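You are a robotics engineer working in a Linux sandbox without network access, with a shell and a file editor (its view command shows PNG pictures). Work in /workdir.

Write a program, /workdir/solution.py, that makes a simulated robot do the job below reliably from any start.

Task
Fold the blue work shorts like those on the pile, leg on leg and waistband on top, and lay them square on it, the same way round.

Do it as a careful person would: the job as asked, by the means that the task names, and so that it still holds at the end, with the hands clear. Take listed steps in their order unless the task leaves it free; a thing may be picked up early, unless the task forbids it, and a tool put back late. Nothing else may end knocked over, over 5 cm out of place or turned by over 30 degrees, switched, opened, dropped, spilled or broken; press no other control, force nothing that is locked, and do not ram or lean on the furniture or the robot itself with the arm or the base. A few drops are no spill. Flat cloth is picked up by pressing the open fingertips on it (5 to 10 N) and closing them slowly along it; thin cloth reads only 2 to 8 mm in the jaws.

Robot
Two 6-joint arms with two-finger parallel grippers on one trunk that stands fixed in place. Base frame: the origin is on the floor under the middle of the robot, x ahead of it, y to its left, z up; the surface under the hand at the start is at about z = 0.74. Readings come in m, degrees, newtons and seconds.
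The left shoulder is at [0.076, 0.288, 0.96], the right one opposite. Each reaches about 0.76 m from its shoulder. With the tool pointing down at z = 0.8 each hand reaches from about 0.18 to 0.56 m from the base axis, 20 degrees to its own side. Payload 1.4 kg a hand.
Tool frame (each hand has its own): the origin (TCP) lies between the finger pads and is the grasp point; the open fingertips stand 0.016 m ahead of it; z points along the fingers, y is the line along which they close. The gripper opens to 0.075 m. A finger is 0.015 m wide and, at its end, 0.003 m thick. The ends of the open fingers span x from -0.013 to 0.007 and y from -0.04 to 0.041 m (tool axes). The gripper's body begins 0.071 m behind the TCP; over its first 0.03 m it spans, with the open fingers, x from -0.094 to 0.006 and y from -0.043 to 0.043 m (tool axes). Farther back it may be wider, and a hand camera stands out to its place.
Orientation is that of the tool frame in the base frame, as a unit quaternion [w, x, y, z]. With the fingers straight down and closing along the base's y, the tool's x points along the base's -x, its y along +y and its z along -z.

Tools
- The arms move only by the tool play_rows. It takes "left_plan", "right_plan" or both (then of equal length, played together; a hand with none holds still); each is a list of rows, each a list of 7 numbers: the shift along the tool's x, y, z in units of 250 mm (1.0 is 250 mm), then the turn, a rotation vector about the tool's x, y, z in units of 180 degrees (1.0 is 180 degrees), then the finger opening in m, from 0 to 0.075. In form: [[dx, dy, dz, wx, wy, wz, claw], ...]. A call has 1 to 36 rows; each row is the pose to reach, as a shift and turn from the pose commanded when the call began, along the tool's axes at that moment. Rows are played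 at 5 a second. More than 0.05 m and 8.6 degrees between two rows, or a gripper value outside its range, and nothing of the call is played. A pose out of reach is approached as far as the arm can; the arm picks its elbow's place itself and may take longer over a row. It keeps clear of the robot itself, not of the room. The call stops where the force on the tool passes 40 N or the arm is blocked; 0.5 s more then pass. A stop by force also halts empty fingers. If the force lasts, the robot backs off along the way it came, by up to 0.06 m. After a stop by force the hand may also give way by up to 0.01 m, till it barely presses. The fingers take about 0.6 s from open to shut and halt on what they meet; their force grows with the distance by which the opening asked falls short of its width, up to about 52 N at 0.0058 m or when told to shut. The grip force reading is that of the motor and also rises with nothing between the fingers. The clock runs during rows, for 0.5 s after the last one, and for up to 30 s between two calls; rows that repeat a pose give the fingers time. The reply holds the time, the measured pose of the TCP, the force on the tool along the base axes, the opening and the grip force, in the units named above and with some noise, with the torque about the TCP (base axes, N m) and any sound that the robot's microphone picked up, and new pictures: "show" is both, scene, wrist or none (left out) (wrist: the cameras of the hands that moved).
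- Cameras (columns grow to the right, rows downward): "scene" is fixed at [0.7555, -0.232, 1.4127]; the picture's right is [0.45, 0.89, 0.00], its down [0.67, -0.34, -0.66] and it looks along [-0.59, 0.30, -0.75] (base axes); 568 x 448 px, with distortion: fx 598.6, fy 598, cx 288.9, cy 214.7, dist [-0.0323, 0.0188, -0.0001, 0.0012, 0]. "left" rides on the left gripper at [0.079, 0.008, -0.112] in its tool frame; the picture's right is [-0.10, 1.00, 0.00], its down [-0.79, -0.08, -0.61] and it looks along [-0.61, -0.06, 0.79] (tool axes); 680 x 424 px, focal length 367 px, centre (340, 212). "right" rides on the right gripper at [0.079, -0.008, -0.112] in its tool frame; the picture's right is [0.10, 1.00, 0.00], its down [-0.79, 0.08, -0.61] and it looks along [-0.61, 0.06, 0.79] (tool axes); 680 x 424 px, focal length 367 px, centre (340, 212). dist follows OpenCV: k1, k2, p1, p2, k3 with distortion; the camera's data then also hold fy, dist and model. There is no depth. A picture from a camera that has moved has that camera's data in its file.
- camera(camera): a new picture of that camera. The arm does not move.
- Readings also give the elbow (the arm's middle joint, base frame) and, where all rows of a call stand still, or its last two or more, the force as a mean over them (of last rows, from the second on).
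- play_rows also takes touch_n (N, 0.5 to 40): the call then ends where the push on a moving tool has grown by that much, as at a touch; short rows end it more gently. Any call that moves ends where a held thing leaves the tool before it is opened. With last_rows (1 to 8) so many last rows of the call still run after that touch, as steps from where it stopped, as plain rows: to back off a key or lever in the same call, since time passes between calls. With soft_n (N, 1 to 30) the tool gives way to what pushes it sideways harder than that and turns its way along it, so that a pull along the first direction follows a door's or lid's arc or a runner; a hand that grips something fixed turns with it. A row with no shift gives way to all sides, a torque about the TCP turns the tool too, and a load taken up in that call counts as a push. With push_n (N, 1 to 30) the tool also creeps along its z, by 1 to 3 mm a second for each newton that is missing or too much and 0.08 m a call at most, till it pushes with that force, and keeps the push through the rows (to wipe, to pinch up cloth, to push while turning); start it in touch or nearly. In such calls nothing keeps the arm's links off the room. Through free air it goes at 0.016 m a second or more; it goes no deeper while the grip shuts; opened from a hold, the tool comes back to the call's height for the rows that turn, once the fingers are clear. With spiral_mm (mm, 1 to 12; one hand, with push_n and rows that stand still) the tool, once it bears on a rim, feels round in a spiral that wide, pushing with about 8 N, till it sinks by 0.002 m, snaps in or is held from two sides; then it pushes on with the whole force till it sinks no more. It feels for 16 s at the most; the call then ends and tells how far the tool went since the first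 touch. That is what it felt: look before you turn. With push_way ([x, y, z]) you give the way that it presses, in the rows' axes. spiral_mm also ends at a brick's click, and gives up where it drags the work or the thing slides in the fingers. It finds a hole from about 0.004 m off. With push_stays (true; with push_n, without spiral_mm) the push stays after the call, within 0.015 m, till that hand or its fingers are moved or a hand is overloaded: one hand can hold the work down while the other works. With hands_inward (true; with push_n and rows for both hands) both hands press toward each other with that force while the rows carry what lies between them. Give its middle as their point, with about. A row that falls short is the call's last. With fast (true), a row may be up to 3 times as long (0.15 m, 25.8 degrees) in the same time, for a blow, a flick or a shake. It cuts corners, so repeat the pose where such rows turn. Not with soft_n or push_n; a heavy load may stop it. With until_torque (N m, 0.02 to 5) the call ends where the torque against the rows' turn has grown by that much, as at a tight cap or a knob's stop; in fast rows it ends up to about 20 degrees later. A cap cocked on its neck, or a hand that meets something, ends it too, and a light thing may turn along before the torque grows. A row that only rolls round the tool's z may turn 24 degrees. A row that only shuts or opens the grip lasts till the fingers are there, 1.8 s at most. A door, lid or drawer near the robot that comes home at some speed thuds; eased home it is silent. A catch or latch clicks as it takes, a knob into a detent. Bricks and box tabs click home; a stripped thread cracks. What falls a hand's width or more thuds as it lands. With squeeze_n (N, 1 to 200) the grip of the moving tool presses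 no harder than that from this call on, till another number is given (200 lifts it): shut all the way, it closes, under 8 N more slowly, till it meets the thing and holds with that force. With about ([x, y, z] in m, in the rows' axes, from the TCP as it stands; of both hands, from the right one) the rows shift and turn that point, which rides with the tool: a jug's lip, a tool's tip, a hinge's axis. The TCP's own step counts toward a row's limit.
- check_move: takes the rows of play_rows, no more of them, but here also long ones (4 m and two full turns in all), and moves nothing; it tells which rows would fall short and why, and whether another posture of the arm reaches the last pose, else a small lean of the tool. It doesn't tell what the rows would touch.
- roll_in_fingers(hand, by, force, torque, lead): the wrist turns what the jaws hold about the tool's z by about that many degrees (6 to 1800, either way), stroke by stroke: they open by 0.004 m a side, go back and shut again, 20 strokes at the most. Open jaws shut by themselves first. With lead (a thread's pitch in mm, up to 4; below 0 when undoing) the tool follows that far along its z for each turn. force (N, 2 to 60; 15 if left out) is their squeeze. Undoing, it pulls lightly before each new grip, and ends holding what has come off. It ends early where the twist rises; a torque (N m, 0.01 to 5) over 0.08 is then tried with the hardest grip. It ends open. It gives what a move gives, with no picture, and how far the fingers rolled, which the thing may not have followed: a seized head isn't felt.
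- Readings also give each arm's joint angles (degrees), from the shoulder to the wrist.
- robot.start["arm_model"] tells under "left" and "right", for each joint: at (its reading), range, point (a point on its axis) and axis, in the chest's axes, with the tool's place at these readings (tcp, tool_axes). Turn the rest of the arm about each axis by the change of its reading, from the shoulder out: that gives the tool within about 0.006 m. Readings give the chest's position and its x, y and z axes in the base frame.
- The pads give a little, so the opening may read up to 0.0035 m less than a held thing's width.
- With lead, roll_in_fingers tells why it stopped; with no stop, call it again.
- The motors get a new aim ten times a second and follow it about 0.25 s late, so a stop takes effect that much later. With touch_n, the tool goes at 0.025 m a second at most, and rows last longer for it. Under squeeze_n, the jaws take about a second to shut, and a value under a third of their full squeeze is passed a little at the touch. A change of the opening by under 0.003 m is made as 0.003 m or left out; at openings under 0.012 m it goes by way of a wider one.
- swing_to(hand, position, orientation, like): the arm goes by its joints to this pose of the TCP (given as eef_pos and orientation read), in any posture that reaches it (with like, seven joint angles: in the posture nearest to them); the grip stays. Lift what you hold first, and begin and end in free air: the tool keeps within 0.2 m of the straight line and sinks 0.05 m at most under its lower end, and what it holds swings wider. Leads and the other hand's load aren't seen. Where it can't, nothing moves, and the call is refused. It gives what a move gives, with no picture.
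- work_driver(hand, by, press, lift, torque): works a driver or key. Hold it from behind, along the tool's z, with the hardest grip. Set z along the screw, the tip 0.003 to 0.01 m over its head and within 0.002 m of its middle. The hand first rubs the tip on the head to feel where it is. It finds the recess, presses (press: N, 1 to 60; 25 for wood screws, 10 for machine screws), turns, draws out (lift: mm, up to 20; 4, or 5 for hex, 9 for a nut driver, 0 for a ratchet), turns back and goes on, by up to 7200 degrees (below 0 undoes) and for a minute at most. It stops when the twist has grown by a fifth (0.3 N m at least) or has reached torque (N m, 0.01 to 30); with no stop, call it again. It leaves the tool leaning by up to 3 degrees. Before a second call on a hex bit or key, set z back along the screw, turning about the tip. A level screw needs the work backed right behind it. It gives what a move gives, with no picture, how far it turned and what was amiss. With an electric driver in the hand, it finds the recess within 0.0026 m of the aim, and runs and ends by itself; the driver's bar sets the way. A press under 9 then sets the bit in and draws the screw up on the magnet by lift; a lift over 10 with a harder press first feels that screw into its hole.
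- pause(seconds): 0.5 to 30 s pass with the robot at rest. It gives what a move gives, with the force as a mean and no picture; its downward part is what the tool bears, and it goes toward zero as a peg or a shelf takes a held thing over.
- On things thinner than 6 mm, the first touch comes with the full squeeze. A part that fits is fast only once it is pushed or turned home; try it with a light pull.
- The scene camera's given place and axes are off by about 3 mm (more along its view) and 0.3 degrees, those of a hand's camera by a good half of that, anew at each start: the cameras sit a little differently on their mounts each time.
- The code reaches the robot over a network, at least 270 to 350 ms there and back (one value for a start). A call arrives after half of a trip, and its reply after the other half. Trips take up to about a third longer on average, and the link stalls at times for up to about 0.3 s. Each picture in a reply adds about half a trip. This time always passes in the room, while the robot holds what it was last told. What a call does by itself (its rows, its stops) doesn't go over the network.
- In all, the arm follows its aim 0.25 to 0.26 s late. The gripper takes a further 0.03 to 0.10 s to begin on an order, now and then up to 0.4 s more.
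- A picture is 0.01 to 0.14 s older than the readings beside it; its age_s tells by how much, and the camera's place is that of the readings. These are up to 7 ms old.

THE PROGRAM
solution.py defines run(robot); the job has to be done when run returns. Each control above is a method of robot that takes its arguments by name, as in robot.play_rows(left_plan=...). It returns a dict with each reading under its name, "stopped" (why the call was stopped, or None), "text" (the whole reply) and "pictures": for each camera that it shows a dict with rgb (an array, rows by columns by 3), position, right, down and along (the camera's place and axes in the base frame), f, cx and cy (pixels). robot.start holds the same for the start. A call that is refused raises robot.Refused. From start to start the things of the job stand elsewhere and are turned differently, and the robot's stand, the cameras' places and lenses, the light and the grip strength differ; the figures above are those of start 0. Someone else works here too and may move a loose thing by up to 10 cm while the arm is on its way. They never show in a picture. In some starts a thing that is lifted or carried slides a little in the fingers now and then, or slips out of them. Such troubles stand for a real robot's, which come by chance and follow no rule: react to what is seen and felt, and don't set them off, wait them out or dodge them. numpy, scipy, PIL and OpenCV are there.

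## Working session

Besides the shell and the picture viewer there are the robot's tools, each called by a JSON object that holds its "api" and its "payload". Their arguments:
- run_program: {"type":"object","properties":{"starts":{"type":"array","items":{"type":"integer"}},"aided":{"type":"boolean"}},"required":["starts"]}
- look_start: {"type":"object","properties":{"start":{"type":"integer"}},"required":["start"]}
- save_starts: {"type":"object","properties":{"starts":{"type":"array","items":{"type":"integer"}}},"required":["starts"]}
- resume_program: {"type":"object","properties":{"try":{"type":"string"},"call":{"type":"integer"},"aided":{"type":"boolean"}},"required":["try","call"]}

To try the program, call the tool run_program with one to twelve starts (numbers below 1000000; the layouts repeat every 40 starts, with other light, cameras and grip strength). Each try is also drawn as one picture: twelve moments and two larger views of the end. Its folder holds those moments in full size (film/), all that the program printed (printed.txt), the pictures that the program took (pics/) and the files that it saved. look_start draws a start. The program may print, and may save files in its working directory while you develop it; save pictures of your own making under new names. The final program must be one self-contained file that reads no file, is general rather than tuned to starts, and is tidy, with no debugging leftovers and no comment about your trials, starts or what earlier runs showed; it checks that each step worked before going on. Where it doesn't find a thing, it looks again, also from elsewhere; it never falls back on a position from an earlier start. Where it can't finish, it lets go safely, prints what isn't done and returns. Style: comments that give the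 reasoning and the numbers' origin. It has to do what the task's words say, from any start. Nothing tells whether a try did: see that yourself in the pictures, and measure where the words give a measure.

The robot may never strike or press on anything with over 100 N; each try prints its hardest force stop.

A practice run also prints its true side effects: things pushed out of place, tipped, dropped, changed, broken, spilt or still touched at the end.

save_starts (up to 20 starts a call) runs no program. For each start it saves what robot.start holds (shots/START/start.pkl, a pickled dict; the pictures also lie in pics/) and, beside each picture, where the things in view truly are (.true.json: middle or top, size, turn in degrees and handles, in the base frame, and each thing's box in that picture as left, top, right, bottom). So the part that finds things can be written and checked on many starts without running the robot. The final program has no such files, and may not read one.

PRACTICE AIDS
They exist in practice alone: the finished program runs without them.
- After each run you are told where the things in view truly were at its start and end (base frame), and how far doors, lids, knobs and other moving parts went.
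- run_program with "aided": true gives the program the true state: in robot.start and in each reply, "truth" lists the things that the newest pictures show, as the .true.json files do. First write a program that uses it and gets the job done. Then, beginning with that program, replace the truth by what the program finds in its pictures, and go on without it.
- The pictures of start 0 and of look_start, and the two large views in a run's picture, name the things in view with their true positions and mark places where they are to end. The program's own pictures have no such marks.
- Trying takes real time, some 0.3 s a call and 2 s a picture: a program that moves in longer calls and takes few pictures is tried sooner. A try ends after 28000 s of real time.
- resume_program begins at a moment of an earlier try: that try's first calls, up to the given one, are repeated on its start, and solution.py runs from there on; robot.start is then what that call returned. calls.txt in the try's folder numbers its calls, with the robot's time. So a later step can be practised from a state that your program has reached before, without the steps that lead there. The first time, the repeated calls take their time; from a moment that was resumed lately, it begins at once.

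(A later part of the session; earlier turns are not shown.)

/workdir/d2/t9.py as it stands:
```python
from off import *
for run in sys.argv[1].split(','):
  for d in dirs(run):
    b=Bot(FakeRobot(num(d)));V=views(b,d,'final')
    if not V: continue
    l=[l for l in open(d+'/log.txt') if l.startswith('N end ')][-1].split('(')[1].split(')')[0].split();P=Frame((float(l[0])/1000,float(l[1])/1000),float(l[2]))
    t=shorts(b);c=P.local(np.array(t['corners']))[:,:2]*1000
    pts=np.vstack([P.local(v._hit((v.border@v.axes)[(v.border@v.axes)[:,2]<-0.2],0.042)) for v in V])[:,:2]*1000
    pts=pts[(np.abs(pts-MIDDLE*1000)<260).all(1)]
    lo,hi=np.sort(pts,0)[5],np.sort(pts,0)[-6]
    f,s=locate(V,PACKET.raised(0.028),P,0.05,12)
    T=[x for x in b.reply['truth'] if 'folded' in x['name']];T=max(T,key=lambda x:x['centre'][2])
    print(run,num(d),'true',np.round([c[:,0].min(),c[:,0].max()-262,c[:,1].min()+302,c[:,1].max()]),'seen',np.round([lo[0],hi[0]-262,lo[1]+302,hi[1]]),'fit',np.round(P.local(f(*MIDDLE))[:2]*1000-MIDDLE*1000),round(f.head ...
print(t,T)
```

```bash
cd /workdir/d4; head -c 29000 p4_steps.py
```

```text
# ---------------------------------------------------------------- skills

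PARKED = {hand: Way(vec(0.3, 0.36 * side, 0.95), pointing_down(-65 * side, 3), 0.0)
          for hand, side in SIDE.items()}

# Pinched cloth lies double in the jaws and reads about 2 mm a layer; empty jaws read 0.
# These are the least readings for a grip on one layer and on a whole folded edge.
ONE_LAYER, ALL_LAYERS = 0.0012, 0.0048


def resting(place, axes, gap, height):
    """The fingertips' middle when their lowest edge is at a height above the table."""
    return vec(place[0], place[1], TABLE + height + 0.01 * abs(axes[2, 0]) + gap / 2 * abs(axes[2, 1]))


def reach(bot, hand, tip, axes, gap=None, heading=None):
    return Way(tip, bot.arms[hand].reaching(tip, axes, heading), gap)


def viewpoint(bot, hand, place, heading, tilt=0.0, height=0.34):
    """The pose that puts a hand's camera over a place; shut fingers hide least."""
    axes = pointing_down(heading, tilt)
    return reach(bot, hand, vec(place[0], place[1], TABLE + height) - axes @ bot.lens[hand], axes, 0.0)


def look_from_both_sides(bot, place, back=0.065, height=0.34):
    """Two views that face each other. The cameras look 38 degrees ahead, so they stand off."""
    return bot.travel(look=True, **{
        hand: viewpoint(bot, hand, place + vec(-back, side * 0.27, 0), -78 * side, 0, height)
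        for hand, side in SIDE.items()})


def look_down(bot, place, swing=70):
    """Two steep views by the right hand, turned so that its fingers hide different parts.

    From above, an error in the height of a thick thing hardly shifts its outline.
    """
    arm, views = bot.arms["right"], []
    bearing, now = arm.bearing(place), heading_of(-bot.goal["right"].axes[:, 0])
    inward = min(0.05, arm.distance(place) - 0.28)
    for heading in sorted((bearing - swing, bearing + swing), key=lambda h: abs(h - now)):
        spot = place - inward * toward(bearing) - 0.1 * toward(heading)
        views += bot.travel(look=True, right=viewpoint(bot, "right", spot, heading, -22, 0.43))
    return views


def pinch(bot, hand, thing, place, axes, gap, shift, force, depth, least, lift=0.03):
    """Press the open fingertips on the cloth, shut them along it, and lift.

    The thing (outline and frame) is checked once more from just above, as it may have been
    moved meanwhile. With a shift of half the gap while the jaws shut, one finger stands
    still and the other rakes the edge up to it. Depth is the cloth's thickness.
    """
    press = up(-force)
    views = bot.travel(look=True, **{hand: Way(resting(place, axes, gap, depth + 0.06), axes, gap)})
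    if conflict(views, *thing) > 0.3:
        raise Failed("the cloth is no longer where it was seen")
    bot.move(0.02, **{hand: [Way(resting(place, axes, gap, depth + 0.022)),
                             Way(resting(place, axes, gap, depth)), Way(force=press), Way()]})
    for _ in range(3):
        done = 1 - bot.gap(hand) / gap
        ways = [Way(resting(place + k * shift, axes, gap * (1 - k), depth), axes, gap * (1 - k), press)
                for k in np.arange(1, 9) / 8 if k > done + 0.05 or k == 1]
        try:
            bot.move(**{hand: ways + [Way()]})
            break
        except Failed:      # cloth that shifts between the closing jaws stops the call as a lost hold
            continue
    bot.move(0.02, **{hand: [Way(gap=0.0, force=ZERO), Way(bot.goal[hand].tip + up(lift))]})
    if bot.gap(hand) < least:
        raise Failed(f"the pinch holds only {1000 * bot.gap(hand):.1f} mm of cloth")


def carry(bot, hand, ways, step=0.03):
    """Move held cloth, at 0.15 m a second so that it does not billow, and check the hold."""
    bot.move(step, **{hand: ways})
    if bot.gap(hand) < ONE_LAYER:
        raise Failed("the cloth slipped out of the fingers")


def gliding(bot, hand, start, end, heading, turn, gap, force, height):
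    """A pose above the cloth, and waypoints that press on it, slide it along and rise again.

    The fingertips grip the cloth better than the table does, whose drag is about 0.3 of
    the press. Open fingertips are two points, so they turn the cloth with them too.
    """
    along = (end - start) / (np.linalg.norm(end - start) + 0.005)
    ways = []
    for k in np.linspace(0, 1, 4):
        place, facing = start + k * (end - start), heading + k * turn
        farthest = resting(place, np.eye(3), 0, height + 0.03) + 0.01 * toward(facing)
        axes = bot.arms[hand].reaching(farthest, pointing_down(facing), facing)
        ways.append(Way(resting(place, axes, gap, height), axes, gap, up(-force) + 0.3 * force * along))
    first, last = ways[0], ways[-1]
    above = first._replace(tip=first.tip + up(0.06), force=ZERO)
    return above, ([Way(first.tip), Way(force=up(-force))] + ways
                   + [Way(force=up(-force)), Way(force=ZERO), Way(last.tip + up(0.06))])


def glide(bot, hand, start, end, turn=0.0, gap=0.07, force=10):
    heading = bot.arms[hand].bearing((start + end) / 2) - turn / 2
    above, ways = gliding(bot, hand, start, end, heading, turn, gap, force, 0.008)
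    bot.travel(**{hand: above})
    bot.move(0.025, **{hand: ways})


def let_go(bot):
    """Lower whatever is held, open, and take both hands up and aside."""
    for hand in HANDS:
        tip, axes, gap, _ = bot.goal[hand]
        ways = []
        if gap < 0.02 and bot.gap(hand) > ONE_LAYER:
            tip = vec(tip[0], tip[1], min(tip[2], TABLE + 0.06))
            ways += [reach(bot, hand, tip, axes)._replace(force=ZERO), Way(gap=0.04), Way()]
        if tip[2] < TABLE + 0.12:
            ways += [Way(force=ZERO), reach(bot, hand, vec(tip[0], tip[1], TABLE + 0.12), axes)]
        if ways:
            bot.move(0.03, **{hand: ways})
    bot.travel(**PARKED)


# ---------------------------------------------------------------- steps

class Job:
    """What is known so far."""

    def __init__(self):
        self.shorts = None      # the frame that the shorts would have if they were unfolded
        self.pile = None        # the frame of the pile's top pair
        self.outlook = None     # how the pile was looked at
        self.before = None      # those views, without the new pair on it
        self.undone = []        # what fell short without stopping the work

    @property
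    def pair(self):
        return self.shorts.at(*FOLD)

    @pair.setter
    def pair(self, frame):
        self.shorts = frame.at(*-FOLD)


def survey(bot, job):
    """Find the flat shorts, and calibrate the arms on them from three unlike poses each."""
    def roughly(views):
        return search(views, FLAT, Frame((0.22, 0), 0), 0.24, 30, 0.03)     # anywhere within reach

    views = list(bot.first_views)
    for nearer in (0.0, 0.03, 0.05):
        middle = roughly(views)(0.25, 0)[1] / 2
        views = [] if nearer else views
        for x, y, z, heading, tilt in ((0.22, 0.22, 0.985, 0, -8), (0.42, 0.28, 0.955, -75, 0),
                                       (0.5, 0.22, 0.865, -10, 8)):
            views += bot.move(look=True, **{
                hand: [reach(bot, hand, vec(x, middle + side * (y - nearer), z + nearer / 2),
                             pointing_down(side * heading, tilt), 0.075)] for hand, side in SIDE.items()})
        flat, errors = calibrate(views, roughly(views))
        if support(views, FLAT, flat) > 0.8:
            for hand in HANDS:
                bot.arms[hand].error = errors[hand]
                bot.goal[hand] = Way(*bot.fingertips(hand), 0.075, ZERO)
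            job.shorts = flat
            return
    raise Failed("the pictures do not show the flat shorts")


def slide_to_left_hand(bot, job):
    """Slide the shorts, with both hands, to where the left hand reaches both hems' corners.

    The waistband then lies just inside the table's near edge. The left hand, which pulls,
    goes 12 mm farther, so that the cloth between the hands stays taut.
    """
    goal = Frame((0.19, 0.185), np.clip(job.shorts.heading, -8, 8) - 3)
    for _ in range(3):
        if np.linalg.norm(job.shorts.origin - goal.origin) > 0.05:
            above, ways = {}, {}
            for hand, spot, force, lead in (("left", (0.22, 0.2), 9, 0.012), ("right", (0.23, -0.13), 8, 0.0)):
                start, end = job.shorts(*spot), goal(*spot) + lead * goal.v
                first, last = bot.arms[hand].bearing(start), bot.arms[hand].bearing(end)
                above[hand], ways[hand] = gliding(bot, hand, start, end, first, last - first, 0.05, force, 0.004)
            bot.travel(**above)
            job.shorts = goal
            bot.move(0.025, **ways)
        views = bot.travel(look=True, left=Way(goal(0.03, 0.15, 0.23), pointing_down(0, -6), 0.0),
                           right=Way(goal(0.06, -0.25, 0.23), pointing_down(25, -4), 0.0))
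        job.shorts = expect("the waist", views, WAIST, locate(views, FLAT, job.shorts), 0, 0)
        if np.linalg.norm(job.shorts.origin - goal.origin) <= 0.05:
            return
    raise Failed("the shorts do not slide")


def fold_waist(bot, job):
    """Lay the waistband's left end on its right end.

    The end (v = 0.197) is raked 40 mm inward, so the grip lies about 0.155 m from the
    middle. On an arc flatter than a circle the cloth stays slack and drags nothing along.
    """
    waist = job.shorts
    gap, axes = 0.04, pointing_down(waist.heading, -20)     # leaning back keeps the wrist off the trunk
    bot.travel(right=Way(vec(0.33, -0.25, 0.95), pointing_down(35)))
    pinch(bot, "left", (WAIST, waist), waist(0.022, 0.177), axes, gap, -gap / 2 * waist.v, 8, 0.003, ONE_LAYER)
    radius = 0.152
    arc = [waist(0.022 - 0.018 * k, radius * np.cos(k * np.pi) - 0.006 * k, 0.014 + 0.7 * radius * np.sin(k * np.pi))
           for k in np.arange(1, 7) / 6]
    carry(bot, "left", [reach(bot, "left", tip, axes, heading=-90) for tip in arc])

    # Leaving outward, low over the cloth, strokes the raked end flat again.
    tip, out = arc[-1], -waist.v
    axes = bot.arms["left"].reaching(tip + 0.05 * out + up(0.05), axes, -90)
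    bot.move(0.025, left=[Way(tip + 0.012 * out, gap=0.03), Way(), Way(tip + 0.05 * out + up(0.004), axes),
                          Way(tip + 0.05 * out + up(0.07))])


def fold_leg(bot, job):
    """Lay the left hem's outer corner on the right one's."""
    waist, gap, inset = job.shorts, 0.045, 0.03

    # Folding the waist swings the left leg toward the robot by about 53 degrees.
    guess = waist.at(0.2, 0.245, 53).at(-LENGTH, -HEM_WIDTH)
    views = bot.travel(look=True, left=Way(guess(0.44, 0.28, 0.13), pointing_down(guess.heading), 0.075),
                       right=viewpoint(bot, "right", waist(0.25, -0.36), 30, 0, 0.32))
    corner = expect("the left hem's corner", views[:1], HEM_CORNER, guess, 0.1, 25)
    job.shorts = leg = expect("the right leg", views[1:], LEGS, waist, 0.1, 15)
    bot.travel(right=PARKED["right"])
    pinch(bot, "left", (HEM_CORNER, corner), corner(LENGTH - inset, HEM_WIDTH - gap / 2),
          pointing_down(corner.heading), gap, ZERO, 12, 0.002, ONE_LAYER)

    # The way arches over the crotch, so the leg hangs slack until it is spread at the end.
    # The pinch has gathered a gap's width of cloth; 8 mm more make up for the slack.
    start = resting(bot.goal["left"].tip, np.eye(3), 0, 0.014)
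    end = leg(LENGTH - inset, -HEM_WIDTH + gap - 0.008, 0.014)
    middle, top = (start + end) / 2, waist(0.27, -0.03, 0.16)
    carry(bot, "left", [
        reach(bot, "left", middle + (start - middle) * np.cos(k * np.pi) + (top - middle) * np.sin(k * np.pi),
              pointing_down(corner.heading + (leg.heading - corner.heading) * min(1, 1.3 * k)))
        for k in np.arange(1, 9) / 8], 0.035)
    clear = end - 0.03 * leg.v + vec(-0.012, 0, 0.004)
    bot.move(0.025, left=[Way(end - 0.008 * leg.v, gap=0.03), Way(),
                          reach(bot, "left", clear, pointing_down(leg.heading)), Way(clear + vec(-0.03, 0.02, 0.07))])
    job.shorts = expect("leg on leg", look_from_both_sides(bot, leg(0.26, -0.14)), HALF, leg)


def smooth_hem(bot, job):
    """Brush the upper leg outward over its side seam, too lightly to move the lower one."""
    for start, end in (((0.43, -0.24), (0.455, -0.34)), ((0.33, -0.235), (0.335, -0.325))):
        glide(bot, "right", job.shorts(*start), job.shorts(*end), gap=0.0, force=0.5)
    bot.travel(right=PARKED["right"])


def fold_band(bot, job):
    """Carry the waistband over the legs, to where it lies in the pairs on the pile."""
    # The hand must stand beyond x = 0.26 m to close along the shorts, so they go ahead a little.
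    half = job.shorts
    ahead = max(0.01, 0.26 - half(0, -0.1)[0])
    glide(bot, "left", half(0.3, -0.14), half(0.3 + ahead, -0.14), gap=0.05, force=8)
    job.shorts = half.at(ahead, 0)
    views = look_from_both_sides(bot, job.shorts(0.2, -0.13))
    job.shorts = half = expect("leg on leg", views, HALF, job.shorts)
    band = fit(views, BAND, half)

    # The near finger rakes both layers of the band up to the far one, which stands 80 mm
    # from the edge. Lifted high and drawn back, the cloth hangs square below the hand, and
    # the hems, 0.4 m of cloth ahead, slide in within reach.
    gap, held, high = 0.07, 0.08, 0.2
    axes = pointing_down(half.heading - 90)
    place = band(held - gap / 2, -0.11)
    across = half.local(place)[1]
    back = (0.25 - half(0, across)[0]) / half.u[0]
    aside = across + 0.14 * (0.14 - back)       # slightly leftward, or the legs would swing round
    legs = half.at(back + 0.4 - held - LENGTH, 0.02)
    bot.travel(right=viewpoint(bot, "right", legs(0.2, -0.45), legs.heading + 30, 20, 0.35))
    pinch(bot, "left", (BAND, band), place, axes, gap, gap / 2 * half.u, 16, 0.004, ALL_LAYERS, 0.04)

    def through(frame, points):
        return [reach(bot, "left", frame(u, v, z), lean(tilt, frame.heading) @ axes, heading=frame.heading)
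                for u, v, z, tilt in points]

    job.shorts = legs
    carry(bot, "left", through(half, [(held + 0.02, across, 0.7 * high, 0),
                                      (min(held, back + 0.05), (across + aside) / 2, high, 0), (back, aside, high, 0)]))
    views = bot.move(look=True, right=[Way()])
    if not borne_out(views, LEGS, locate(views, LEGS, legs, 0.08)):
        views += bot.travel(look=True, right=viewpoint(bot, "right", legs(0.4, -0.5), legs.heading + 75))
    job.shorts = legs = expect("the hems", views, LEGS, legs, 0.08)

    # Where the band lands decides where the fold forms: 66 mm beyond the hems, as on the pile.
    land, v = LENGTH + 0.066 - held, -0.1
    carry(bot, "left", through(legs, [(land - 0.2, v, 0.97 * high, 0), (land - 0.1, v, 0.8 * high, -5),
                                      (land - 0.03, v, 0.45 * high, -10), (land, v, 0.03, -15)]))
    opened, lifted = through(legs, [(land + 0.01, v, 0.028, -10), (land + 0.01, v, 0.1, 0)])
    bot.move(0.02, left=[opened._replace(gap=0.035), Way(), lifted])


def unroll_band(bot, job):
    """Turn out the band, which the pinch has left rolled up, and see that it lies flat.

    The shut fingers, leaning 25 degrees, skim the pair at 15 mm, just over its four layers.
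    They catch only the roll and tip it forward.
    """
    def look():
        views = look_from_both_sides(bot, job.pair(*MIDDLE))
        job.pair = expect("the folded pair", views, PAIR_WITHOUT_BAND, job.pair)
        return views

    lip = np.array([[(0.232, v, 0.015) for v in np.arange(-0.16, -0.025, 0.005)]])  # along a flat band's middle
    look()
    for across in (-0.1, -0.06, -0.14):
        pair = job.pair
        axes = lean(25, pair.heading) @ pointing_down(pair.heading - 90)
        ways = [reach(bot, "left", pair(u, across, z), axes, 0.0, pair.heading)
                for u, z in ((0.06, 0.1), (0.07, 0.015), (0.17, 0.015), (0.28, 0.022), (0.28, 0.09))]
        bot.travel(left=ways[0])
        bot.move(0.02, left=ways[1:])
        views = look()
        if np.mean(evidence(views, job.pair.placed(lip)) < 0) < 0.1:
            return
    job.undone.append("getting the waistband quite flat")


def find_pile(bot, job):
    """Search the table's right end, and measure the pile from views that are centred on it."""
    for spot in ((0.4, -0.52), (0.45, -0.68), (0.35, -0.38)):
        pile = Frame(spot, 0).at(*-MIDDLE)
        for swing in (70, 70, 50):
            job.outlook = pile(*MIDDLE), swing
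            job.before = look_down(bot, *job.outlook)
            pile = locate(job.before, PILE, pile, 0.18, 30)
            seen = support(job.before, PILE, pile)
            if seen > 0.65 and np.linalg.norm(pile(*MIDDLE) - job.outlook[0]) < 0.08:
                # The outline is that of the whole stack; its top pair lies 4 mm and 2 degrees off it.
                job.pile = Frame(pile(*MIDDLE + (0.004, -0.002)), pile.heading + 2).at(*-MIDDLE)
                return
            if seen < 0.3:
                break
    raise Failed("the pictures do not show the pile")


# Drawn by its near right corner, the pair trails behind the hand like a cart with a 0.19 m
# shaft. The way below, in the pile's frame, ends with a straight stretch just long enough
# to swing it square, and needs less reach than a pull along the pile's diagonal would.
CORNER_START = (0.21, 0.07, 33)   # beside the pile, 7 cm clear of it: u, v and the pair's turn
CORNER_VIA = (0.27, -0.11)
CORNER_END = (0.022, -0.275)      # the pinch gathers 50 mm of the edge, which unrolls toward u = 0


def line_up(bot, job):
    """Slide the folded pair to its starting place beside the pile."""
    bot.travel(left=PARKED["left"])
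    find_pile(bot, job)
    goal = job.pile.at(*CORNER_START).at(0, 0.279)
    for _ in range(3):
        # Pressed at its centre of weight it slides without turning; it lags by up to 16 mm.
        start, end = job.pair(0.09, -0.15), goal(0.09, -0.15)
        lag = (end - start) * min(0.016 / np.linalg.norm(end - start), 0.1)
        turn, job.pair = goal.heading - job.pair.heading, goal
        glide(bot, "right", start, end + lag, turn)
        views = look_down(bot, goal(*MIDDLE))
        job.pair = locate(views, PAIR, goal)
        if support(views, PAIR, job.pair) < 0.5 or conflict(views, PAIR, job.pair) > 0.2:
            job.pair = goal
            raise Failed("the pictures do not show the folded pair beside the pile")
        if conflict(views, PILE, job.pile) > 0.3:
            raise Failed("the pile is no longer where it was seen")
        if np.linalg.norm(job.pair(*MIDDLE) - goal(*MIDDLE)) < 0.03 and abs(job.pair.heading - goal.heading) < 10:
            return
    raise Failed("the folded pair does not slide")


def pull_onto_pile(bot, job):
    """Pinch all layers at the near right corner and draw the pair onto the pile."""
    pair, pile, span = job.pair, job.pile, 0.06

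    # The near finger stands on the table, just off the fold; the far one rakes toward it.
    for tilt in range(10, 32, 3):
        axes = lean(tilt, pair.heading) @ pointing_down(pair.heading - 88)
        if bot.arms["right"].inverse(pair(span / 2, -0.255, 0.06) - axes @ TIP, axes)[1]:
            break
    pinch(bot, "right", (PAIR_WITHOUT_BAND, pair), pair(span / 2 - 0.007, -0.255), axes,
          span / np.cos(np.radians(tilt)), -span / 2 * pair.u, 10, 0.002, ALL_LAYERS)

    # At 85 mm the corner clears the pile; lifted much higher, the hem would hang and tuck under.
    # The fingers lean along the cloth, so that it leaves them without a kink.
    via, end, turned = pile(*CORNER_VIA), pile(*CORNER_END), pair.heading - pile.heading
    for place, height, turn, tilt in ((bot.goal["right"].tip, 0.085, turned, 30), (via, 0.085, turned, 30),
                                      (via + 0.6 * (end - via), 0.08, 0.3 * turned, 30), (end, 0.05, 0, 15)):
        axes = lean(tilt, pile.heading + turn) @ pointing_down(pile.heading + turn - 85)
        carry(bot, "right", [reach(bot, "right", vec(place[0], place[1], TABLE + height), axes)])

    # Backing out before rising lays the gathered edge down instead of lifting it.
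    opened, drawn, lifted = (reach(bot, "right", end - by * pile.u + up(z), axes, 0.035)
                             for by, z in ((0.01, 0.054), (0.045, 0.06), (0.045, 0.13)))
    bot.move(0.02, right=[opened, Way(), drawn, lifted])


def check_result(bot, job):
    """Compare the pile's outline with what it was: the task allows 2.5 cm at the edges."""
    views = look_down(bot, *job.outlook)
    top = fit(views, ON_PILE, job.pile, (0.05, 0.04, 0.03, 0.02, 0.015, 0.012, 0.012), job.before)
    edges = job.pile.local(top.placed(np.c_[PAIR.points, PAIR.foot]))[:, :2]
    off = np.abs(np.r_[edges.min(0) - PAIR.points.min(0), edges.max(0) - PAIR.points.max(0)]).max()
    if off > 0.025:
        raise Failed(f"the pair lies {100 * off:.1f} cm off the pile's edges")


# ---------------------------------------------------------------- the job

STEPS = ((survey, "finding the shorts"),
         (slide_to_left_hand, "sliding them within reach"),
         (fold_waist, "folding the waist"),
         (fold_leg, "laying leg on leg"),
         (smooth_hem, "smoothing the hem"),
         (fold_band, "folding the waistband over"),
         (unroll_band, "flattening the waistband"),
         (line_up, "sliding the pair to the pile"),
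         (pull_onto_pile, "laying it on the pile"),
         (check_result, "getting it square"))

# How the shorts can lie between steps: the outline, its place in the shorts' frame, and the
# first and the last of the steps that can go on from there. The least specific comes last.
STAGES = ((PAIR_WITHOUT_BAND, FOLD, 6, 7), (HALF, ZERO[:2], 4, 5), (FLAT, ZERO[:2], 1, 1),
          (WAIST_FOLDED, ZERO[:2], 3, 3))


def take_stock(bot, job, failed):
    """After a failed step, look from up to six places how the shorts lie; gives the next step."""
    if job.shorts is None:
        return failed
    views = []
    for back, height in ((0.065, 0.36), (0.15, 0.4), (0.0, 0.3)):
        views += look_from_both_sides(bot, job.shorts(0.33, -0.12), back, height)
        for outline, place, first, last in STAGES:
            frame = locate(views, outline, job.shorts.at(*place), 0.18, 45)
            if borne_out(views, outline, frame):
                job.shorts = frame.at(*-place)
                return int(np.clip(failed, first, last))
    raise Failed("the pictures show no stage of the folding to go on from")


def finish(bot):
    """Clear the hands. A move that is stopped backs off by itself, so it is worth repeating."""
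    for _ in range(3):
        try:
            return let_go(bot)
        except Failed as trouble:
            print(f"Trouble while clearing the hands: {trouble}.")


def run(robot):
    bot, job, step, retries = Bot(robot), Job(), 0, 4
    while step < len(STEPS):
        action, name = STEPS[step]
        try:
            action(bot, job)
            step += 1
        except Failed as trouble:
            print(f"Trouble while {name}: {trouble}.")
            if action is check_result or retries == 0:
                break
            retries -= 1
            finish(bot)
            try:
                step = take_stock(bot, job, step)
            except Failed as trouble:
                print(f"Giving up: {trouble}.")
                break
    finish(bot)
    undone = job.undone + [name for _, name in STEPS[step:]]
    print(f"Not done: {', '.join(undone)}." if undone else "The shorts are folded and lie square on the pile.")
```

```bash
cd /workdir/d4; cat dev.py x3.py; echo ------; cat sm.py; echo ------; cat t9.py; echo ------; cat t12.py; echo -----; cat t17.py; echo ----; cat lg.sh; echo ----; cat ov.py; ls /workdir /workdir/runs 2>/dev/null | head -60
```

```text
# ================= development hooks
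import pickle, time, sys
np.set_printoptions(precision=3, suppress=True, linewidth=200)
D = dict(n=0, bot=None, f=None, t0=time.time(), tag='start')
def log(*a):
    if D['f'] is None: D['f'] = open('log.txt', 'w')
    print(*a, file=D['f'], flush=True)
def truth_line(frame=None):
    T = [t for t in D['bot'].reply.get('truth', []) if 'own_corners' in t]
    if not T: return ''
    t = T[0]; c = np.array(t['own_corners'] + [t['neck']]); c = frame.local(c) if frame else c
    return ' '.join(n + '(' + ' '.join(f'{v*1000:.0f}' for v in p) + ')' for n, p in zip(['HR', 'HL', 'WL', 'WR', 'N'], c)) + f" top {(t['top_z']-TABLE)*1000:.0f}"
def corners_line(frame):
    T = [t for t in D['bot'].reply.get('truth', []) if 'own_corners' in t]
    if not T: return ''
    c = frame.local(np.array(T[0]['corners']))
    return ' '.join('(' + ' '.join(f'{v*1000:.0f}' for v in p) + ')' for p in c)
def note(tag, *a):
    if isinstance(a[0], Frame):
        f = a[0]; log('N', tag, f'({f.origin[0]*1000:.0f} {f.origin[1]*1000:.0f} {f.heading:.1f})', *[np.round(x, 2) for x in a[1:]], truth_line(f))
    else: log('N', tag, *[np.round(x * 1000, 1) for x in a])
_move, _view, _init = Bot.move, Bot.view, Bot.__init__
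def caller():
    f = sys._getframe(2); names = []
    while f and f.f_code.co_name != 'run': names.append(f.f_code.co_name); f = f.f_back
    return [n for n in names if n[0] != '<' and n not in ('move', 'travel', 'work', 'init')][::-1] or ['run']
def init(s, robot): D['bot'] = s; _init(s, robot)
def move(s, *a, **k):
    who = '/'.join(caller())
    try: return _move(s, *a, **k)
    except Failed as e: log('STOP', who, e, [l[-110:] for l in s.reply['text'].split('\n') if 'out of reach' in l]); raise
    finally:
        L = s.reply; o = f"[{L['clock']:.1f}|{time.time()-D['t0']:.0f}] {who}"
        for h in HANDS:
            if h in k:
                p, R = s.fingertips(h); g = s.goal[h]
                o += f" |{h[0]} {(p*1000).round().astype(int)} e{((p-g[0])*1000).round().astype(int)} F{np.round(L[h+'_wrist_force']).astype(int)} g{s.gap(h)*1000:.1f} q{np.degrees(s.angles(h)).round().astype(int)}"
        log(' '.join(o.split())); t = truth_line()
        if t: log('     T', t)
def view(s, camera):
    p = dict(s.reply['pictures'][camera]); v = _view(s, camera)
    p['read'] = {k: x for k, x in s.reply.items() if k not in ('pictures', 'text', 'arm_model')}; p['cam'] = camera
    p['x'] = {h: s.arms[h].error.copy() for h in HANDS}
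    p['true'] = dict(position=v.position, right=v.axes[0], down=v.axes[1], along=v.axes[2], **{k: p[k] for k in ('f', 'cx', 'cy', 'fy', 'dist') if k in p})
    pickle.dump(p, open(f"s{D['n']:03d}_{caller()[0].replace('_','')}_{camera[0]}.pkl", 'wb')); D['n'] += 1
    return v
Bot.move, Bot.view, Bot.__init__ = move, view, init

def wrap(name, before=None, after=None):
    f = globals()[name]
    def g(*a, **k):
        if before: before(*a, **k)
        r = f(*a, **k)
        if after: after(r, *a, **k)
        return r
    g.__code__ = g.__code__.replace(co_name='work'); globals()[name] = g
def oname(o): return [k for k, v in globals().items() if v is o][0]
_conflict, _print = conflict, print
def print(*a, **k):
    if 'file' not in k: log('N said', *a)
    _print(*a, **k)
wrap('locate', after=lambda r, v, o, *a, **k: note(oname(o) + '.' + caller()[0], r, support(v, o, r), _conflict(v, o, r)))
wrap('conflict', after=lambda r, v, o, *a: log('N conflict', caller()[-1], oname(o), round(r, 2)) if caller()[-1] != 'borne_out' else None)
wrap('pinch', after=lambda r, bot, hand, *a: note('gap', bot.gap(hand)))
wrap('fit', after=lambda r, v, o, pile, *a, **k: seen_top(D['bot'], pile, r) if o is ON_PILE else None)
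wrap('take_stock', after=lambda r, *a: log('N said resume at', STEPS[r][1]))
def true_pile(bot, F):
    T = [t for t in bot.reply.get('truth', []) if 'folded' in t['name']]
    log('N truepile', *[np.round(np.r_[(F.local(np.array(t['centre']))[:2] - MIDDLE) * 1000, t['yaw'] + 90 - F.heading], 1) for t in sorted(T, key=lambda t: -t['centre'][2])])
def true_pose(bot, P):
    T = [t for t in bot.reply.get('truth', []) if 'own_corners' in t]; Q = [t for t in bot.reply.get('truth', []) if 'folded' in t['name'] and t['centre'][2] > 0.755]
    if not T or not Q: return ''
    P = Frame(Q[0]['centre'], Q[0]['yaw'] + 90).at(*-MIDDLE); c = P.local(np.array(T[0]['corners']))[:, :2]
    M = np.array([(0, 0), (0, -0.279), (0.194, -0.302), (0.262, 0)]); C = np.array([c[np.argmin(np.linalg.norm(c - m, axis=1))] for m in M])
    a, b = M - M.mean(0), C - C.mean(0); h = np.degrees(np.arctan2((a[:, 0] * b[:, 1] - a[:, 1] * b[:, 0]).sum(), (a * b).sum()))
    return str(np.r_[(C.mean(0) + about_z(h)[:2, :2] @ (MIDDLE - M.mean(0)) - MIDDLE) * 1000, h].round().astype(int))
def seen_top(bot, P, top):
    e = P.local(top.placed(np.c_[PAIR.points, PAIR.foot]))[:, :2]; off = np.abs(np.r_[e.min(0) - PAIR.points.min(0), e.max(0) - PAIR.points.max(0)]).max()
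    log('N top seen', np.r_[(P.local(top(*MIDDLE))[:2] - MIDDLE) * 1000, top.heading - P.heading, off * 1000].round().astype(int), 'true', true_pose(bot, P), truth_line(P))
    true_pile(bot, P); note('end', P); log('N c1', corners_line(P))
wrap('pull_onto_pile', before=lambda bot, job: log('N start', np.round(job.pile.local(job.pair(0, -0.279))[:2] * 1000), round(job.pair.heading - job.pile.heading, 1), corners_line(job.pair)))
def rewire():
    global STEPS
    STEPS = tuple((globals()[f.__name__], n) for f, n in STEPS)
rewire()
_run = run
def run(robot):
    global CORNER_START, CORNER_VIA
    V = 'efg'[int(robot.start['pictures']['scene']['position'][0] * 1e4) % 3]; log('N variant', V)
    CORNER_START, CORNER_VIA = dict(e=((0.21, 0.07, 33), (0.27, -0.11)), f=((0.21, 0.07, 33), (0.28, -0.1)), g=((0.22, 0.07, 25), (0.27, -0.1)))[V]
    _run(robot)
------
# compact per-start summary: sm.py RUN [p][d][e]
import sys,re,glob,numpy as np
def T(l): return np.array([list(map(float,m.split())) for m in re.findall(r'\(([-\d ]+)\)',l[l.index('HR'):] if 'HR' in l else l)])
f=lambda x:'('+' '.join(f'{v:.0f}' for v in x)+')'
W=sys.argv[2] if len(sys.argv)>2 else 'pe'
for d in sorted(glob.glob(f'/workdir/runs/{sys.argv[1]}_*'),key=lambda d:int(d.split('start')[1])):
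    L=open(d+'/log.txt').read().split('\n');G=lambda t:[l for l in L if l.startswith('N '+t+' ')];g=lambda t:(G(t) or [''])[-1]
    o=f"{d.split('start')[1]} {g('variant')[10:]}"
    if 'g' in W: o+=f" gaps {' '.join(l[6:] for l in G('gap'))} stops {sum(l.startswith('STOP') for l in L)}"
    if 'p' in W:
        for l in G('ploughed'):
            if 'HR' in l: s=T(l);o+=' |'+''.join(f(s[i]) for i in (2,3,4))
        l=g('BODY.unroll_band')
        if 'HR' in l: s=T(l);o+=' hem'+f(s[0])+f(s[1])+f' N{s[4,0]:.0f}'
    if 'd' in W:
        o+=' '+g('start')[8:].split('(')[0]
        for l in G('drag'):
            if 'HR' in l: s=T(l);o+=' |'+f(np.array(l.split('[')[1].split(']')[0].split(),float))+f(s[0])+f(s[1])
    if 'e' in W and 'HR' in g('end'):
        s=T(g('end'));c=T(g('c1'));p=np.array(g('truepile').split('[')[1].split(']')[0].split(),float)
        o+=f" END over n{-c[:,0].min():.0f} f{c[:,0].max()-262:.0f} r{-302-c[:,1].min():.0f} l{c[:,1].max():.0f} HR{f(s[0])} HL{f(s[1])} W{f(s[2])}{f(s[3])} N{f(s[4])} top{g('end').split('top')[-1]} pile{f(p)}"
    if 't' in W: o+=' '+g('start')[8:].split('(')[0]+' | '.join(l[11:].split('HR')[0].replace('true','t') for l in G('top'))
    print(' '.join(o.split()))
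    for l in G('failed')+G('said'): print('     ',l[:200])
------
import sys,glob,re
for d in sorted(glob.glob(f'/workdir/runs/{sys.argv[1]}_*'),key=lambda d:int(d.split('start')[1])):
    L=open(d+'/log.txt').read().split('\n');P=[l for l in L if l.startswith('N PAIR_WITHOUT_BAND.unroll')]
    print(d.split('start')[1],' || '.join(re.sub(r'HR.*WL','WL',l[32:]) for l in P[:2]))
    i=[k for k,l in enumerate(L) if '] unroll_band |l' in l][:2]
    print('      ',*[L[k].split('|l')[1][:80] for k in i])
------
from off import *
import re
f=lambda x:'('+' '.join(f'{v:.0f}' for v in x)+')'
def T(l): return np.array([list(map(float,m.split())) for m in re.findall(r'\(([-\d ]+)\)',l[l.index('HR'):] if 'HR' in l else l)])
for run in sys.argv[1].split(','):
  for d in dirs(run):
    L=open(d+'/log.txt').read().split('\n');g=lambda t:([l for l in L if l.startswith('N '+t+' ')] or [''])[-1]
    if 'HR' not in g('end'): continue
    p=np.array(g('truepile').split('[')[1].split(']')[0].split(),float);Q=Frame(MIDDLE+p[:2]/1000,p[2]).at(*-MIDDLE)
    loc=lambda c:Q.local(np.c_[c[:,:2]/1000,c[:,2]*0])[:,:2]*1000
    c=loc(T(g('c1')));s=loc(T(g('end')));M=np.array([(0,0),(0,-279),(194,-302),(262,0)]);C=np.array([c[np.argmin(np.linalg.norm(c-m,axis=1))] for m in M])
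    a,b=M-M.mean(0),C-C.mean(0);h=np.degrees(np.arctan2((a[:,0]*b[:,1]-a[:,1]*b[:,0]).sum(),(a*b).sum()))
    print(run,num(d),g('variant')[10:16],f'h {h:.1f}',*[f(x) for x in C-M],'N',f(s[4]-(262,0)),f'near {heading_of(C[0]-C[1])-90:.0f} left {heading_of(C[3]-C[0]):.0f} right {heading_of(C[2]-C[1])+6.8:.0f}')
-----
from off import *
import re
EDGE=PAIR.part(lambda u,v:(u<0.003)&(v<-0.15))
CORN=PAIR.part(lambda u,v:(u<0.12)&(v<-0.15))
for run in sys.argv[1].split(','):
  for d in dirs(run):
    fs=sorted(glob.glob(d+'/s???_pullontopile_r.pkl'))
    if not fs: continue
    L=open(d+'/log.txt').read().split('\n');i=[k for k,l in enumerate(L) if l.startswith('N start')][0]
    l=[l for l in L[:i] if l.startswith('N PAIR.line') or l.startswith('N PACKET.line')][-1].split('(')[1].split(')')[0].split();P=Frame((float(l[0])/1000,float(l[1])/1000),float(l[2]))
    b=Bot(FakeRobot(num(d)));v=oldview(b,fs[0]);tip,ax=b.fingertips('right');F=fit([v],CORN,P)
    mv=[l for l in L[i:] if l.startswith('[')][:4];pos=[np.array(re.search(r'\|r \[([-\d ]+)\]',l).group(1).split(),float)/1000 for l in mv];g=[re.search(r' g([\d.]+)',l).group(1) for l in mv]
    c=shorts(b)['corners'];c=P.local(np.array(c))*1000;c=c[np.argmin(np.linalg.norm(c[:,:2]-(0,-279),axis=1))]
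    print(run,num(d),'hover fit',(P.local(F(0,-0.279))[:2]*1000-(0,-279)).round(),round(F.heading-P.heading,1),'sup',round(support([v],CORN,F),2),'truecorner',c.round(),'pressed mid in F',(F.local(pos[1])*1000).round(),'shut',(F.local(pos[2])*1000).round(),g[2:])
----
#!/bin/bash
# lg.sh RUN regex [starts]
for d in $(ls -d /workdir/runs/$1_* | sort -t t -k3 -n); do s=${d##*start}; if [ -n "$3" ] && ! [[ ",$3," == *",$s,"* ]]; then continue; fi
echo "== $s gaps$(grep '^N gap' $d/log.txt | cut -c6- | tr -d '\n')"; grep -E "^N ($2)|STOP|failed" $d/log.txt | sed 's/^N //' | cut -c1-170; done
----
# ov.py RUN starts cols x0,x1,y0,y1,res,z tag[:i-j]...   (pile-relative y if y0,y1 given with P prefix)
from off import *
a=sys.argv[4];rel=a[0]=='P';a=list(map(float,a.lstrip('P').split(',')));ims=[]
for d in dirs(sys.argv[1],sys.argv[2]):
    b=Bot(FakeRobot(num(d)));x,y=np.array(a[0:2]),np.array(a[2:4])
    if rel:
        l=[l for l in open(d+'/log.txt') if l.startswith('N PILE.')][-1].split('(')[1].split(')')[0].split();c=Frame((float(l[0])/1000,float(l[1])/1000),float(l[2]))(0.127,-0.15);x=x+c[0];y=y+c[1]
    for t in sys.argv[5:]:
        tag,*sl=t.split(':');fs=sorted(glob.glob(f'{d}/s???_{tag}_[lr].pkl'))
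        if sl: fs=fs[slice(*[int(v) if v else None for v in sl])]
        if not fs: ims.append(np.zeros((10,10,3),np.uint8));continue
        im=ortho([oldview(b,f) for f in fs],[pickle.load(open(f,'rb'))['rgb'] for f in fs],x,y,a[4],a[5]);ims.append(label(im,f'{num(d)} {t}'))
grid(ims,int(sys.argv[3]))
/workdir:
__pycache__
d2
d3
d4
dev
pics
runs
shots
solution.py
start0

/workdir/runs:
002_start1
004_start9
005_start0
005_start4
005_start6
005_start9
006_start2
006_start20
006_start27
006_start6
006_start9
007_start0
007_start11
007_start13
007_start16
007_start2
007_start3
007_start5
007_start6
007_start7
007_start9
008_start0
008_start11
008_start13
008_start2
008_start3
008_start5
008_start6
008_start7
009_start0
009_start11
009_start13
009_start2
009_start3
009_start5
009_start6
009_start7
009_start9
010_start0
010_start11
010_start13
010_start2
010_start3
010_start5
010_start6
010_start7
011_start0
```

```bash
cd /workdir/d4; python3 t9.py 019; cat off.py; grep -n "unroll\|fold_band" /workdir/runs/019_start59/log.txt | cut -c1-220 | head -40
```

```text
52 (348 181 2.0) 0.89 0.0 WL(161 -175 45) WR(153 -180 25) N(115 -10 35) top 46 || (349 180 2.2) 0.89 0.0 WL(274 -171 3) WR(261 -178 23) N(267 7 24) top 33
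        [413 82 839] e[ 1 -1 -1] F[0 0 1] g0.0 q[ 44 25 106 28 107 -50]  [634 90 826] e[ 3 -1 -4] F[ 2 -1 1] g0.0 q[ 29 63 46 40 104 -66]
59 (355 194 3.9) 0.95 0.0 WL(163 -162 45) WR(144 -175 28) N(122 -21 37) top 59 || (504 247 -16.1) 0.89 0.0 WL(172 -166 50) WR(145 -177 29) N(120 -21 39) top 60
        [422 98 833] e[ 0 -1 -7] F[2 0 1] g0.0 q[ 40 27 106 29 107 -46]  [641 114 818] e[ 0 0 -12] F[-2 1 -1] g0.0 q[ 25 65 45 42 105 -62]
64 (344 190 1.7) 0.97 0.0 WL(167 -165 50) WR(154 -180 26) N(112 -14 27) top 50 || (345 188 1.8) 0.97 0.0 WL(275 -164 3) WR(262 -174 26) N(264 9 27) top 33
        [407 92 839] e[ 0 0 -1] F[ 3 -3 -1] g0.0 q[ 43 24 109 27 108 -46]  [629 97 827] e[ 2 -2 -3] F[ 6 -3 0] g0.0 q[ 27 64 42 46 104 -62]
65 (347 201 1.5) 0.97 0.0 WL(164 -163 53) WR(151 -180 28) N(117 -12 31) top 53 || (348 200 1.4) 1.0 0.0 WL(274 -163 5) WR(262 -176 24) N(262 7 28) top 32
        [412 103 838] e[ 2 0 -2] F[0 0 1] g0.0 q[ 41 23 111 26 105 -50]  [630 109 826] e[ 0 0 -4] F[ 8 -4 0] g0.0 q[ 26 63 46 45 102 -65]
66 (341 202 2.9) 0.97 0.0 WL(165 -166 53) WR(154 -178 25) N(109 -20 28) top 53 || (342 202 2.6) 1.0 0.0 WL(280 -162 3) WR(267 -170 32) N(267 8 27) top 38
        [407 108 839] e[ 1 2 -1] F[ 2 -2 0] g0.0 q[ 42 22 111 28 110 -47]  [626 116 824] e[ 0 0 -6] F[-7 2 -1] g0.0 q[ 26 66 38 53 105 -62]
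68 (345 196 4.1) 0.97 0.0 WL(162 -166 53) WR(149 -175 28) N(121 -7 34) top 53 || (347 196 4.1) 0.97 0.0 WL(279 -164 2) WR(265 -174 22) N(264 11 25) top 32
        [416 100 841] e[4 0 1] F[ 1 -1 1] g0.0 q[ 41 24 109 28 106 -45]  [632 115 825] e[ 0 -1 -5] F[ 1 -1 -1] g0.0 q[ 25 64 43 46 102 -61]
69 (346 199 3.9) 0.97 0.0 WL(168 -154 57) WR(144 -163 30) N(124 -33 39) top 63 || (345 199 4.2) 0.97 0.0 WL(271 -160 13) WR(253 -173 42) N(261 -4 28) top 48
        [411 105 836] e[-1 2 -4] F[ 1 -2 0] g0.0 q[ 40 24 110 28 106 -45]  [631 120 823] e[-1 1 -7] F[ 8 -3 0] g0.0 q[ 24 64 44 47 102 -61]
70 (354 193 1.4) 0.97 0.0 WL(163 -158 58) WR(142 -174 31) N(114 -24 32) top 58 || (357 193 1.4) 0.97 0.0 WL(263 -164 8) WR(248 -177 40) N(256 -2 27) top 45
        [415 95 837] e[-1 0 -3] F[ 2 -1 2] g0.0 q[ 42 25 108 28 107 -49]  [634 102 824] e[-2 2 -6] F[ 0 0 -1] g0.0 q[ 26 67 38 50 103 -65]
72 (355 191 -0.1) 0.92 0.0 WL(161 -158 61) WR(137 -168 34) N(103 -46 29) top 61 || (419 214 -10.9) 0.89 0.0 WL(259 -163 9) WR(233 -172 49) N(245 3 26) top 53
        [416 93 835] e[ 2 2 -5] F[0 0 1] g0.0 q[ 42 25 109 29 107 -54]  [630 93 814] e[ -4 2 -16] F[-2 1 -1] g0.0 q[ 28 69 37 51 104 -68]
73 (360 205 -0.7) 0.86 0.0 WL(164 -158 44) WR(143 -175 29) N(115 -26 22) top 48 || (362 205 -0.5) 0.97 0.0 WL(264 -151 10) WR(252 -181 20) N(253 -1 29) top 38
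        [420 106 839] e[ 1 2 -1] F[ 3 -2 0] g0.0 q[ 40 23 110 27 106 -55]  [636 100 824] e[-3 -2 -6] F[ 6 -2 0] g0.0 q[ 26 67 38 49 102 -68]
74 (367 184 -0.5) 1.0 0.0 WL(166 -164 45) WR(150 -175 26) N(123 -22 40) top 57 || (462 214 -15.3) 0.95 0.0 WL(273 -156 10) WR(258 -168 35) N(257 12 26) top 40
        [426 84 834] e[ 0 1 -6] F[ 2 -1 0] g0.0 q[ 41 28 105 28 105 -53]  [646 82 820] e[ 0 0 -10] F[ 4 -3 -1] g0.0 q[ 28 66 44 39 104 -68]
79 (359 196 -1.4) 0.89 0.0 WL(264 -151 8) WR(247 -177 28) N(242 5 31) top 35 || (447 221 -12.9) 0.84 0.0 WL(262 -147 7) WR(252 -174 23) N(240 10 27) top 36
        [418 92 833] e[ 2 -2 -7] F[0 0 0] g0.0 q[ 41 26 109 28 106 -54]  [633 90 812] e[ -3 2 -18] F[-1 1 0] g0.0 q[ 26 71 34 53 102 -68]
import pickle,glob,os,sys,json,time
for f in ('p1_base.py','p2_see.py','p3_move.py'): exec(open('/workdir/d4/'+f).read())
np.set_printoptions(precision=3,suppress=True,linewidth=200)
def dirs(run,which='all'):
    ds=sorted(glob.glob(f'/workdir/runs/{run}_*'),key=lambda d:int(d.split('start')[1].split('_')[0]))
    return ds if which=='all' else [glob.glob(f'/workdir/runs/{run}_*start{s}')[0] for s in str(which).split(',')]
def num(d): return int(d.split('start')[1].split('_')[0])
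class FakeRobot:
    def __init__(s,k): s.start=pickle.load(open(f'/workdir/shots/{k%40}/start.pkl','rb'))
def oldview(b,f,err=True):
    p=pickle.load(open(f,'rb'));b.reply=p['read']
    if err:
        for h in HANDS: b.arms[h].error=p['x'][h]
    b.reply=dict(b.reply,pictures={p['cam']:p});return b.view(p['cam'])
def views(b,d,tag,err=True,cams='lr'): return [oldview(b,f,err) for f in sorted(glob.glob(f'{d}/s???_{tag}_[{cams}].pkl'))]
def shorts(b): return [t for t in b.reply['truth'] if 'own_corners' in t][0]
def tframe(b):
    c=np.array(shorts(b)['own_corners']);return Frame((c[2]+c[3])/2,heading_of(c[2]-c[3])-90)
def diff(a,t): return np.round(np.r_[t.local(a.origin)[:2]*1000,a.heading-t.heading],1)
def ortho(V,pics,x,y,res,z):
    X,Y=np.meshgrid(np.arange(x[1],x[0],-res),np.arange(y[1],y[0],-res),indexing='ij');P=np.stack([X,Y,np.full_like(X,TABLE+z)],-1)
    best=np.zeros(X.shape);out=np.zeros(X.shape+(3,),np.uint8)
    for v,rgb in zip(V,pics):
        s=(P-v.position)@v.axes.T;uv=(s[...,:2]/np.maximum(s[...,2:],1e-3)*v.focal+v.centre).clip(-9,9999).astype(np.float32)
        im=cv2.remap(np.ascontiguousarray(rgb[:,:,::-1]),uv[...,0],uv[...,1],cv2.INTER_LINEAR)
        m=cv2.morphologyEx((v.kind==0).astype(np.uint8),cv2.MORPH_OPEN,np.ones((7,7)));m=cv2.dilate(m,np.ones((5,5)))
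        ok=cv2.remap((1-0.95*m).astype(np.float32),uv[...,0],uv[...,1],cv2.INTER_NEAREST)
        d=P-v.position;w=ok*np.abs(d[...,2])/(d**2).sum(-1);k=w>best;out[k]=im[k];best[k]=w[k]
    return np.clip(255*(out/255.)**0.8,0,255).astype(np.uint8)
def dots(im,P,x,y,res,col):
    r=np.rint((x[1]-P[:,0])/res).astype(int);c=np.rint((y[1]-P[:,1])/res).astype(int);k=(r>=0)&(r<im.shape[0])&(c>=0)&(c<im.shape[1]);im[r[k],c[k]]=col
def world(o,f): return f.origin[:2]+o.points@f.axes[:2,:2].T
def grid(ims,cols,out='/workdir/pics/m.jpg'):
    h=max(i.shape[0] for i in ims);w=max(i.shape[1] for i in ims);ims=[np.pad(i,((0,h-i.shape[0]+2),(0,w-i.shape[1]+2),(0,0))) for i in ims]
    while len(ims)%cols: ims.append(ims[0]*0)
    cv2.imwrite(out,np.vstack([np.hstack(ims[i:i+cols]) for i in range(0,len(ims),cols)]),[cv2.IMWRITE_JPEG_QUALITY,90])
def label(im,t): cv2.putText(im,t,(4,14),0,0.5,(0,0,255),1,cv2.LINE_AA);return im
68:[90.6|483] fold_band/glide |l [504 55 804] e[-1 2 -6] F[-8 4 -1] g49.8 q[29 64 42 65 91 4]
70:[94.4|505] fold_band/glide |l [562 58 803] e[ 0 0 -8] F[-2 0 0] g49.8 q[25 63 46 50 89 1]
72:[97.1|510] fold_band/look_from_both_sides |l [407 246 948] e[ 0 -2 -4] F[4 0 1] g0.0 q[ 15 21 83 76 90 -60] |r [ 405 -130 952] e[-1 -1 -1] F[-3 -2 -3] g0.0 q[ 31 31 66 81 90 -49]
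74:N HALF.fold_band (238 176 2.9) 0.92 0.0 HR(479 -318 3) HL(474 -295 19) WL(16 -183 24) WR(3 -202 9) N(4 -8 5) top 30
75:[100.3|513] fold_band |r [ 404 -179 997] e[ 1 0 -1] F[2 2 2] g0.0 q[ 19 10 85 64 86 -15]
77:[102.7|516] fold_band/pinch |l [290 67 801] e[ 1 -1 -3] F[-1 1 1] g70.0 q[ 49 29 107 44 90 -35]
80:[105.7|536] fold_band/pinch |l [289 67 744] e[ 0 -1 0] F[ 1 -1 19] g70.0 q[ 49 36 111 33 90 -35]
82:[108.3|577] fold_band/pinch |l [296 72 744] e[-28 3 0] F[-4 -2 20] g8.8 q[ 46 40 104 40 86 -38]
84:[110.7|613] fold_band/pinch |l [317 72 774] e[ -7 2 -10] F[-1 1 -2] g8.2 q[ 45 36 103 43 89 -39]
87:[113.3|639] fold_band/carry |l [253 83 932] e[ 4 -1 -8] F[ 2 -2 -1] g8.2 q[ 52 12 98 70 90 -32]
89:[114.5|649] fold_band |r [ 404 -179 997] e[ 1 -1 -2] F[1 1 0] g0.0 q[ 19 10 85 64 86 -15]
91:N LEGS.fold_band (80 185 3.9) 1.0 0.0 HR(479 -317 3) HL(474 -293 21) WL(131 -170 203) WR(115 -173 176) N(125 -46 141) top 218
92:N LEGS.fold_band (80 185 3.9) 1.0 0.0 HR(479 -317 3) HL(474 -293 21) WL(131 -170 203) WR(115 -173 176) N(125 -46 141) top 218
93:[118.8|693] fold_band/carry |l [546 114 769] e[-6 -3 -1] F[ 1 -2 0] g8.2 q[ 25 70 39 66 92 -59]
95:[120.9|716] fold_band |l [564 119 830] e[ 2 2 -10] F[ 4 -1 0] g35.2 q[ 25 63 40 67 96 -59]
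97:[123.5|728] unroll_band/look/look_from_both_sides |l [454 246 946] e[ 2 0 -6] F[2 0 1] g0.0 q[ 13 33 66 81 91 -62] |r [ 452 -130 952] e[1 0 0] F[-5 -2 -2] g0.0 q[ 28 40 53 83 90 -51]
99:N PAIR_WITHOUT_BAND.unroll_band (355 194 3.9) 0.95 0.0 HR(206 -308 3) HL(200 -286 20) WL(163 -162 45) WR(144 -175 28) N(122 -21 37) top 59
100:[126.0|731] unroll_band |l [422 98 833] e[ 0 -1 -7] F[2 0 1] g0.0 q[ 40 27 106 29 107 -46]
102:[131.1|770] unroll_band |l [641 114 818] e[ 0 0 -12] F[-2 1 -1] g0.0 q[ 25 65 45 42 105 -62]
104:[133.5|783] unroll_band/look/look_from_both_sides |l [443 241 946] e[ 3 0 -6] F[ 2 -1 1] g0.0 q[ 14 31 70 80 90 -61] |r [ 440 -136 949] e[ 0 -1 -3] F[2 0 1] g0.0 q[ 28 36 59 81 90 -51]
106:N PAIR_WITHOUT_BAND.unroll_band (504 247 -16.1) 0.89 0.0 HR(201 -309 3) HL(196 -287 20) WL(172 -166 50) WR(145 -177 29) N(120 -21 39) top 60
107:[136.1|786] unroll_band |l [547 175 839] e[ 2 2 -1] F[-3 2 2] g0.0 q[ 19 34 94 26 92 -84]
109:[141.1|822] unroll_band |l [757 113 820] e[ 0 1 -10] F[ 6 -3 -2] g0.0 q[ 18 75 41 13 92 -86]
111:[144.0|834] unroll_band/look/look_from_both_sides |l [535 253 947] e[ 2 -1 -5] F[ 2 -1 1] g0.0 q[ 10 44 48 79 91 -65] |r [ 532 -122 955] e[-1 1 3] F[-2 0 0] g0.0 q[ 25 48 38 77 91 -55]
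113:N PAIR_WITHOUT_BAND.unroll_band (692 265 -47.3) 0.51 0.26 HR(180 -338 3) HL(180 -315 20) WL(183 -192 49) WR(154 -197 29) N(164 -38 37) top 58
121:[153.3|847] unroll_band/look/look_from_both_sides |l [605 231 947] e[-4 0 -5] F[-4 1 -1] g0.0 q[ 11 47 47 63 92 -64] |r [ 607 -144 954] e[-1 1 2] F[3 2 2] g0.0 q[ 20 51 36 64 92 -60]
123:N PAIR_WITHOUT_BAND.unroll_band (735 225 -61.0) 1.0 0.0 HR(199 -303 3) HL(194 -281 20) WL(167 -161 49) WR(141 -173 29) N(112 -16 37) top 58
131:[164.3|862] unroll_band/look/look_from_both_sides |l [611 229 954] e[ 2 -1 1] F[0 0 1] g0.0 q[ 12 49 41 65 92 -64] |r [ 608 -146 956] e[0 1 4] F[-3 -1 -2] g0.0 q[ 20 51 36 64 92 -60]
133:N PAIR_WITHOUT_BAND.unroll_band (734 226 -60.8) 0.97 0.0 HR(199 -304 3) HL(194 -281 20) WL(167 -161 49) WR(141 -173 29) N(113 -16 37) top 58
141:[174.8|881] unroll_band/look/look_from_both_sides |l [609 231 951] e[ 0 1 -2] F[-7 1 -3] g0.0 q[ 11 48 43 65 92 -64] |r [ 609 -147 955] e[1 0 3] F[-8 -2 -2] g0.0 q[ 20 52 35 65 92 -60]
143:N PAIR_WITHOUT_BAND.unroll_band (734 227 -60.7) 0.97 0.0 HR(199 -304 3) HL(195 -282 20) WL(168 -162 49) WR(142 -173 29) N(114 -17 37) top 58
151:[185.4|896] unroll_band/look/look_from_both_sides |l [610 230 953] e[1 0 1] F[1 0 1] g0.0 q[ 11 49 42 65 92 -64] |r [ 612 -145 954] e[3 2 2] F[0 0 0] g0.0 q[ 20 52 35 64 92 -60]
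153:N PAIR_WITHOUT_BAND.unroll_band (734 226 -60.8) 0.97 0.0 HR(199 -304 3) HL(194 -281 20) WL(167 -161 49) WR(141 -173 29) N(113 -16 37) top 58
```

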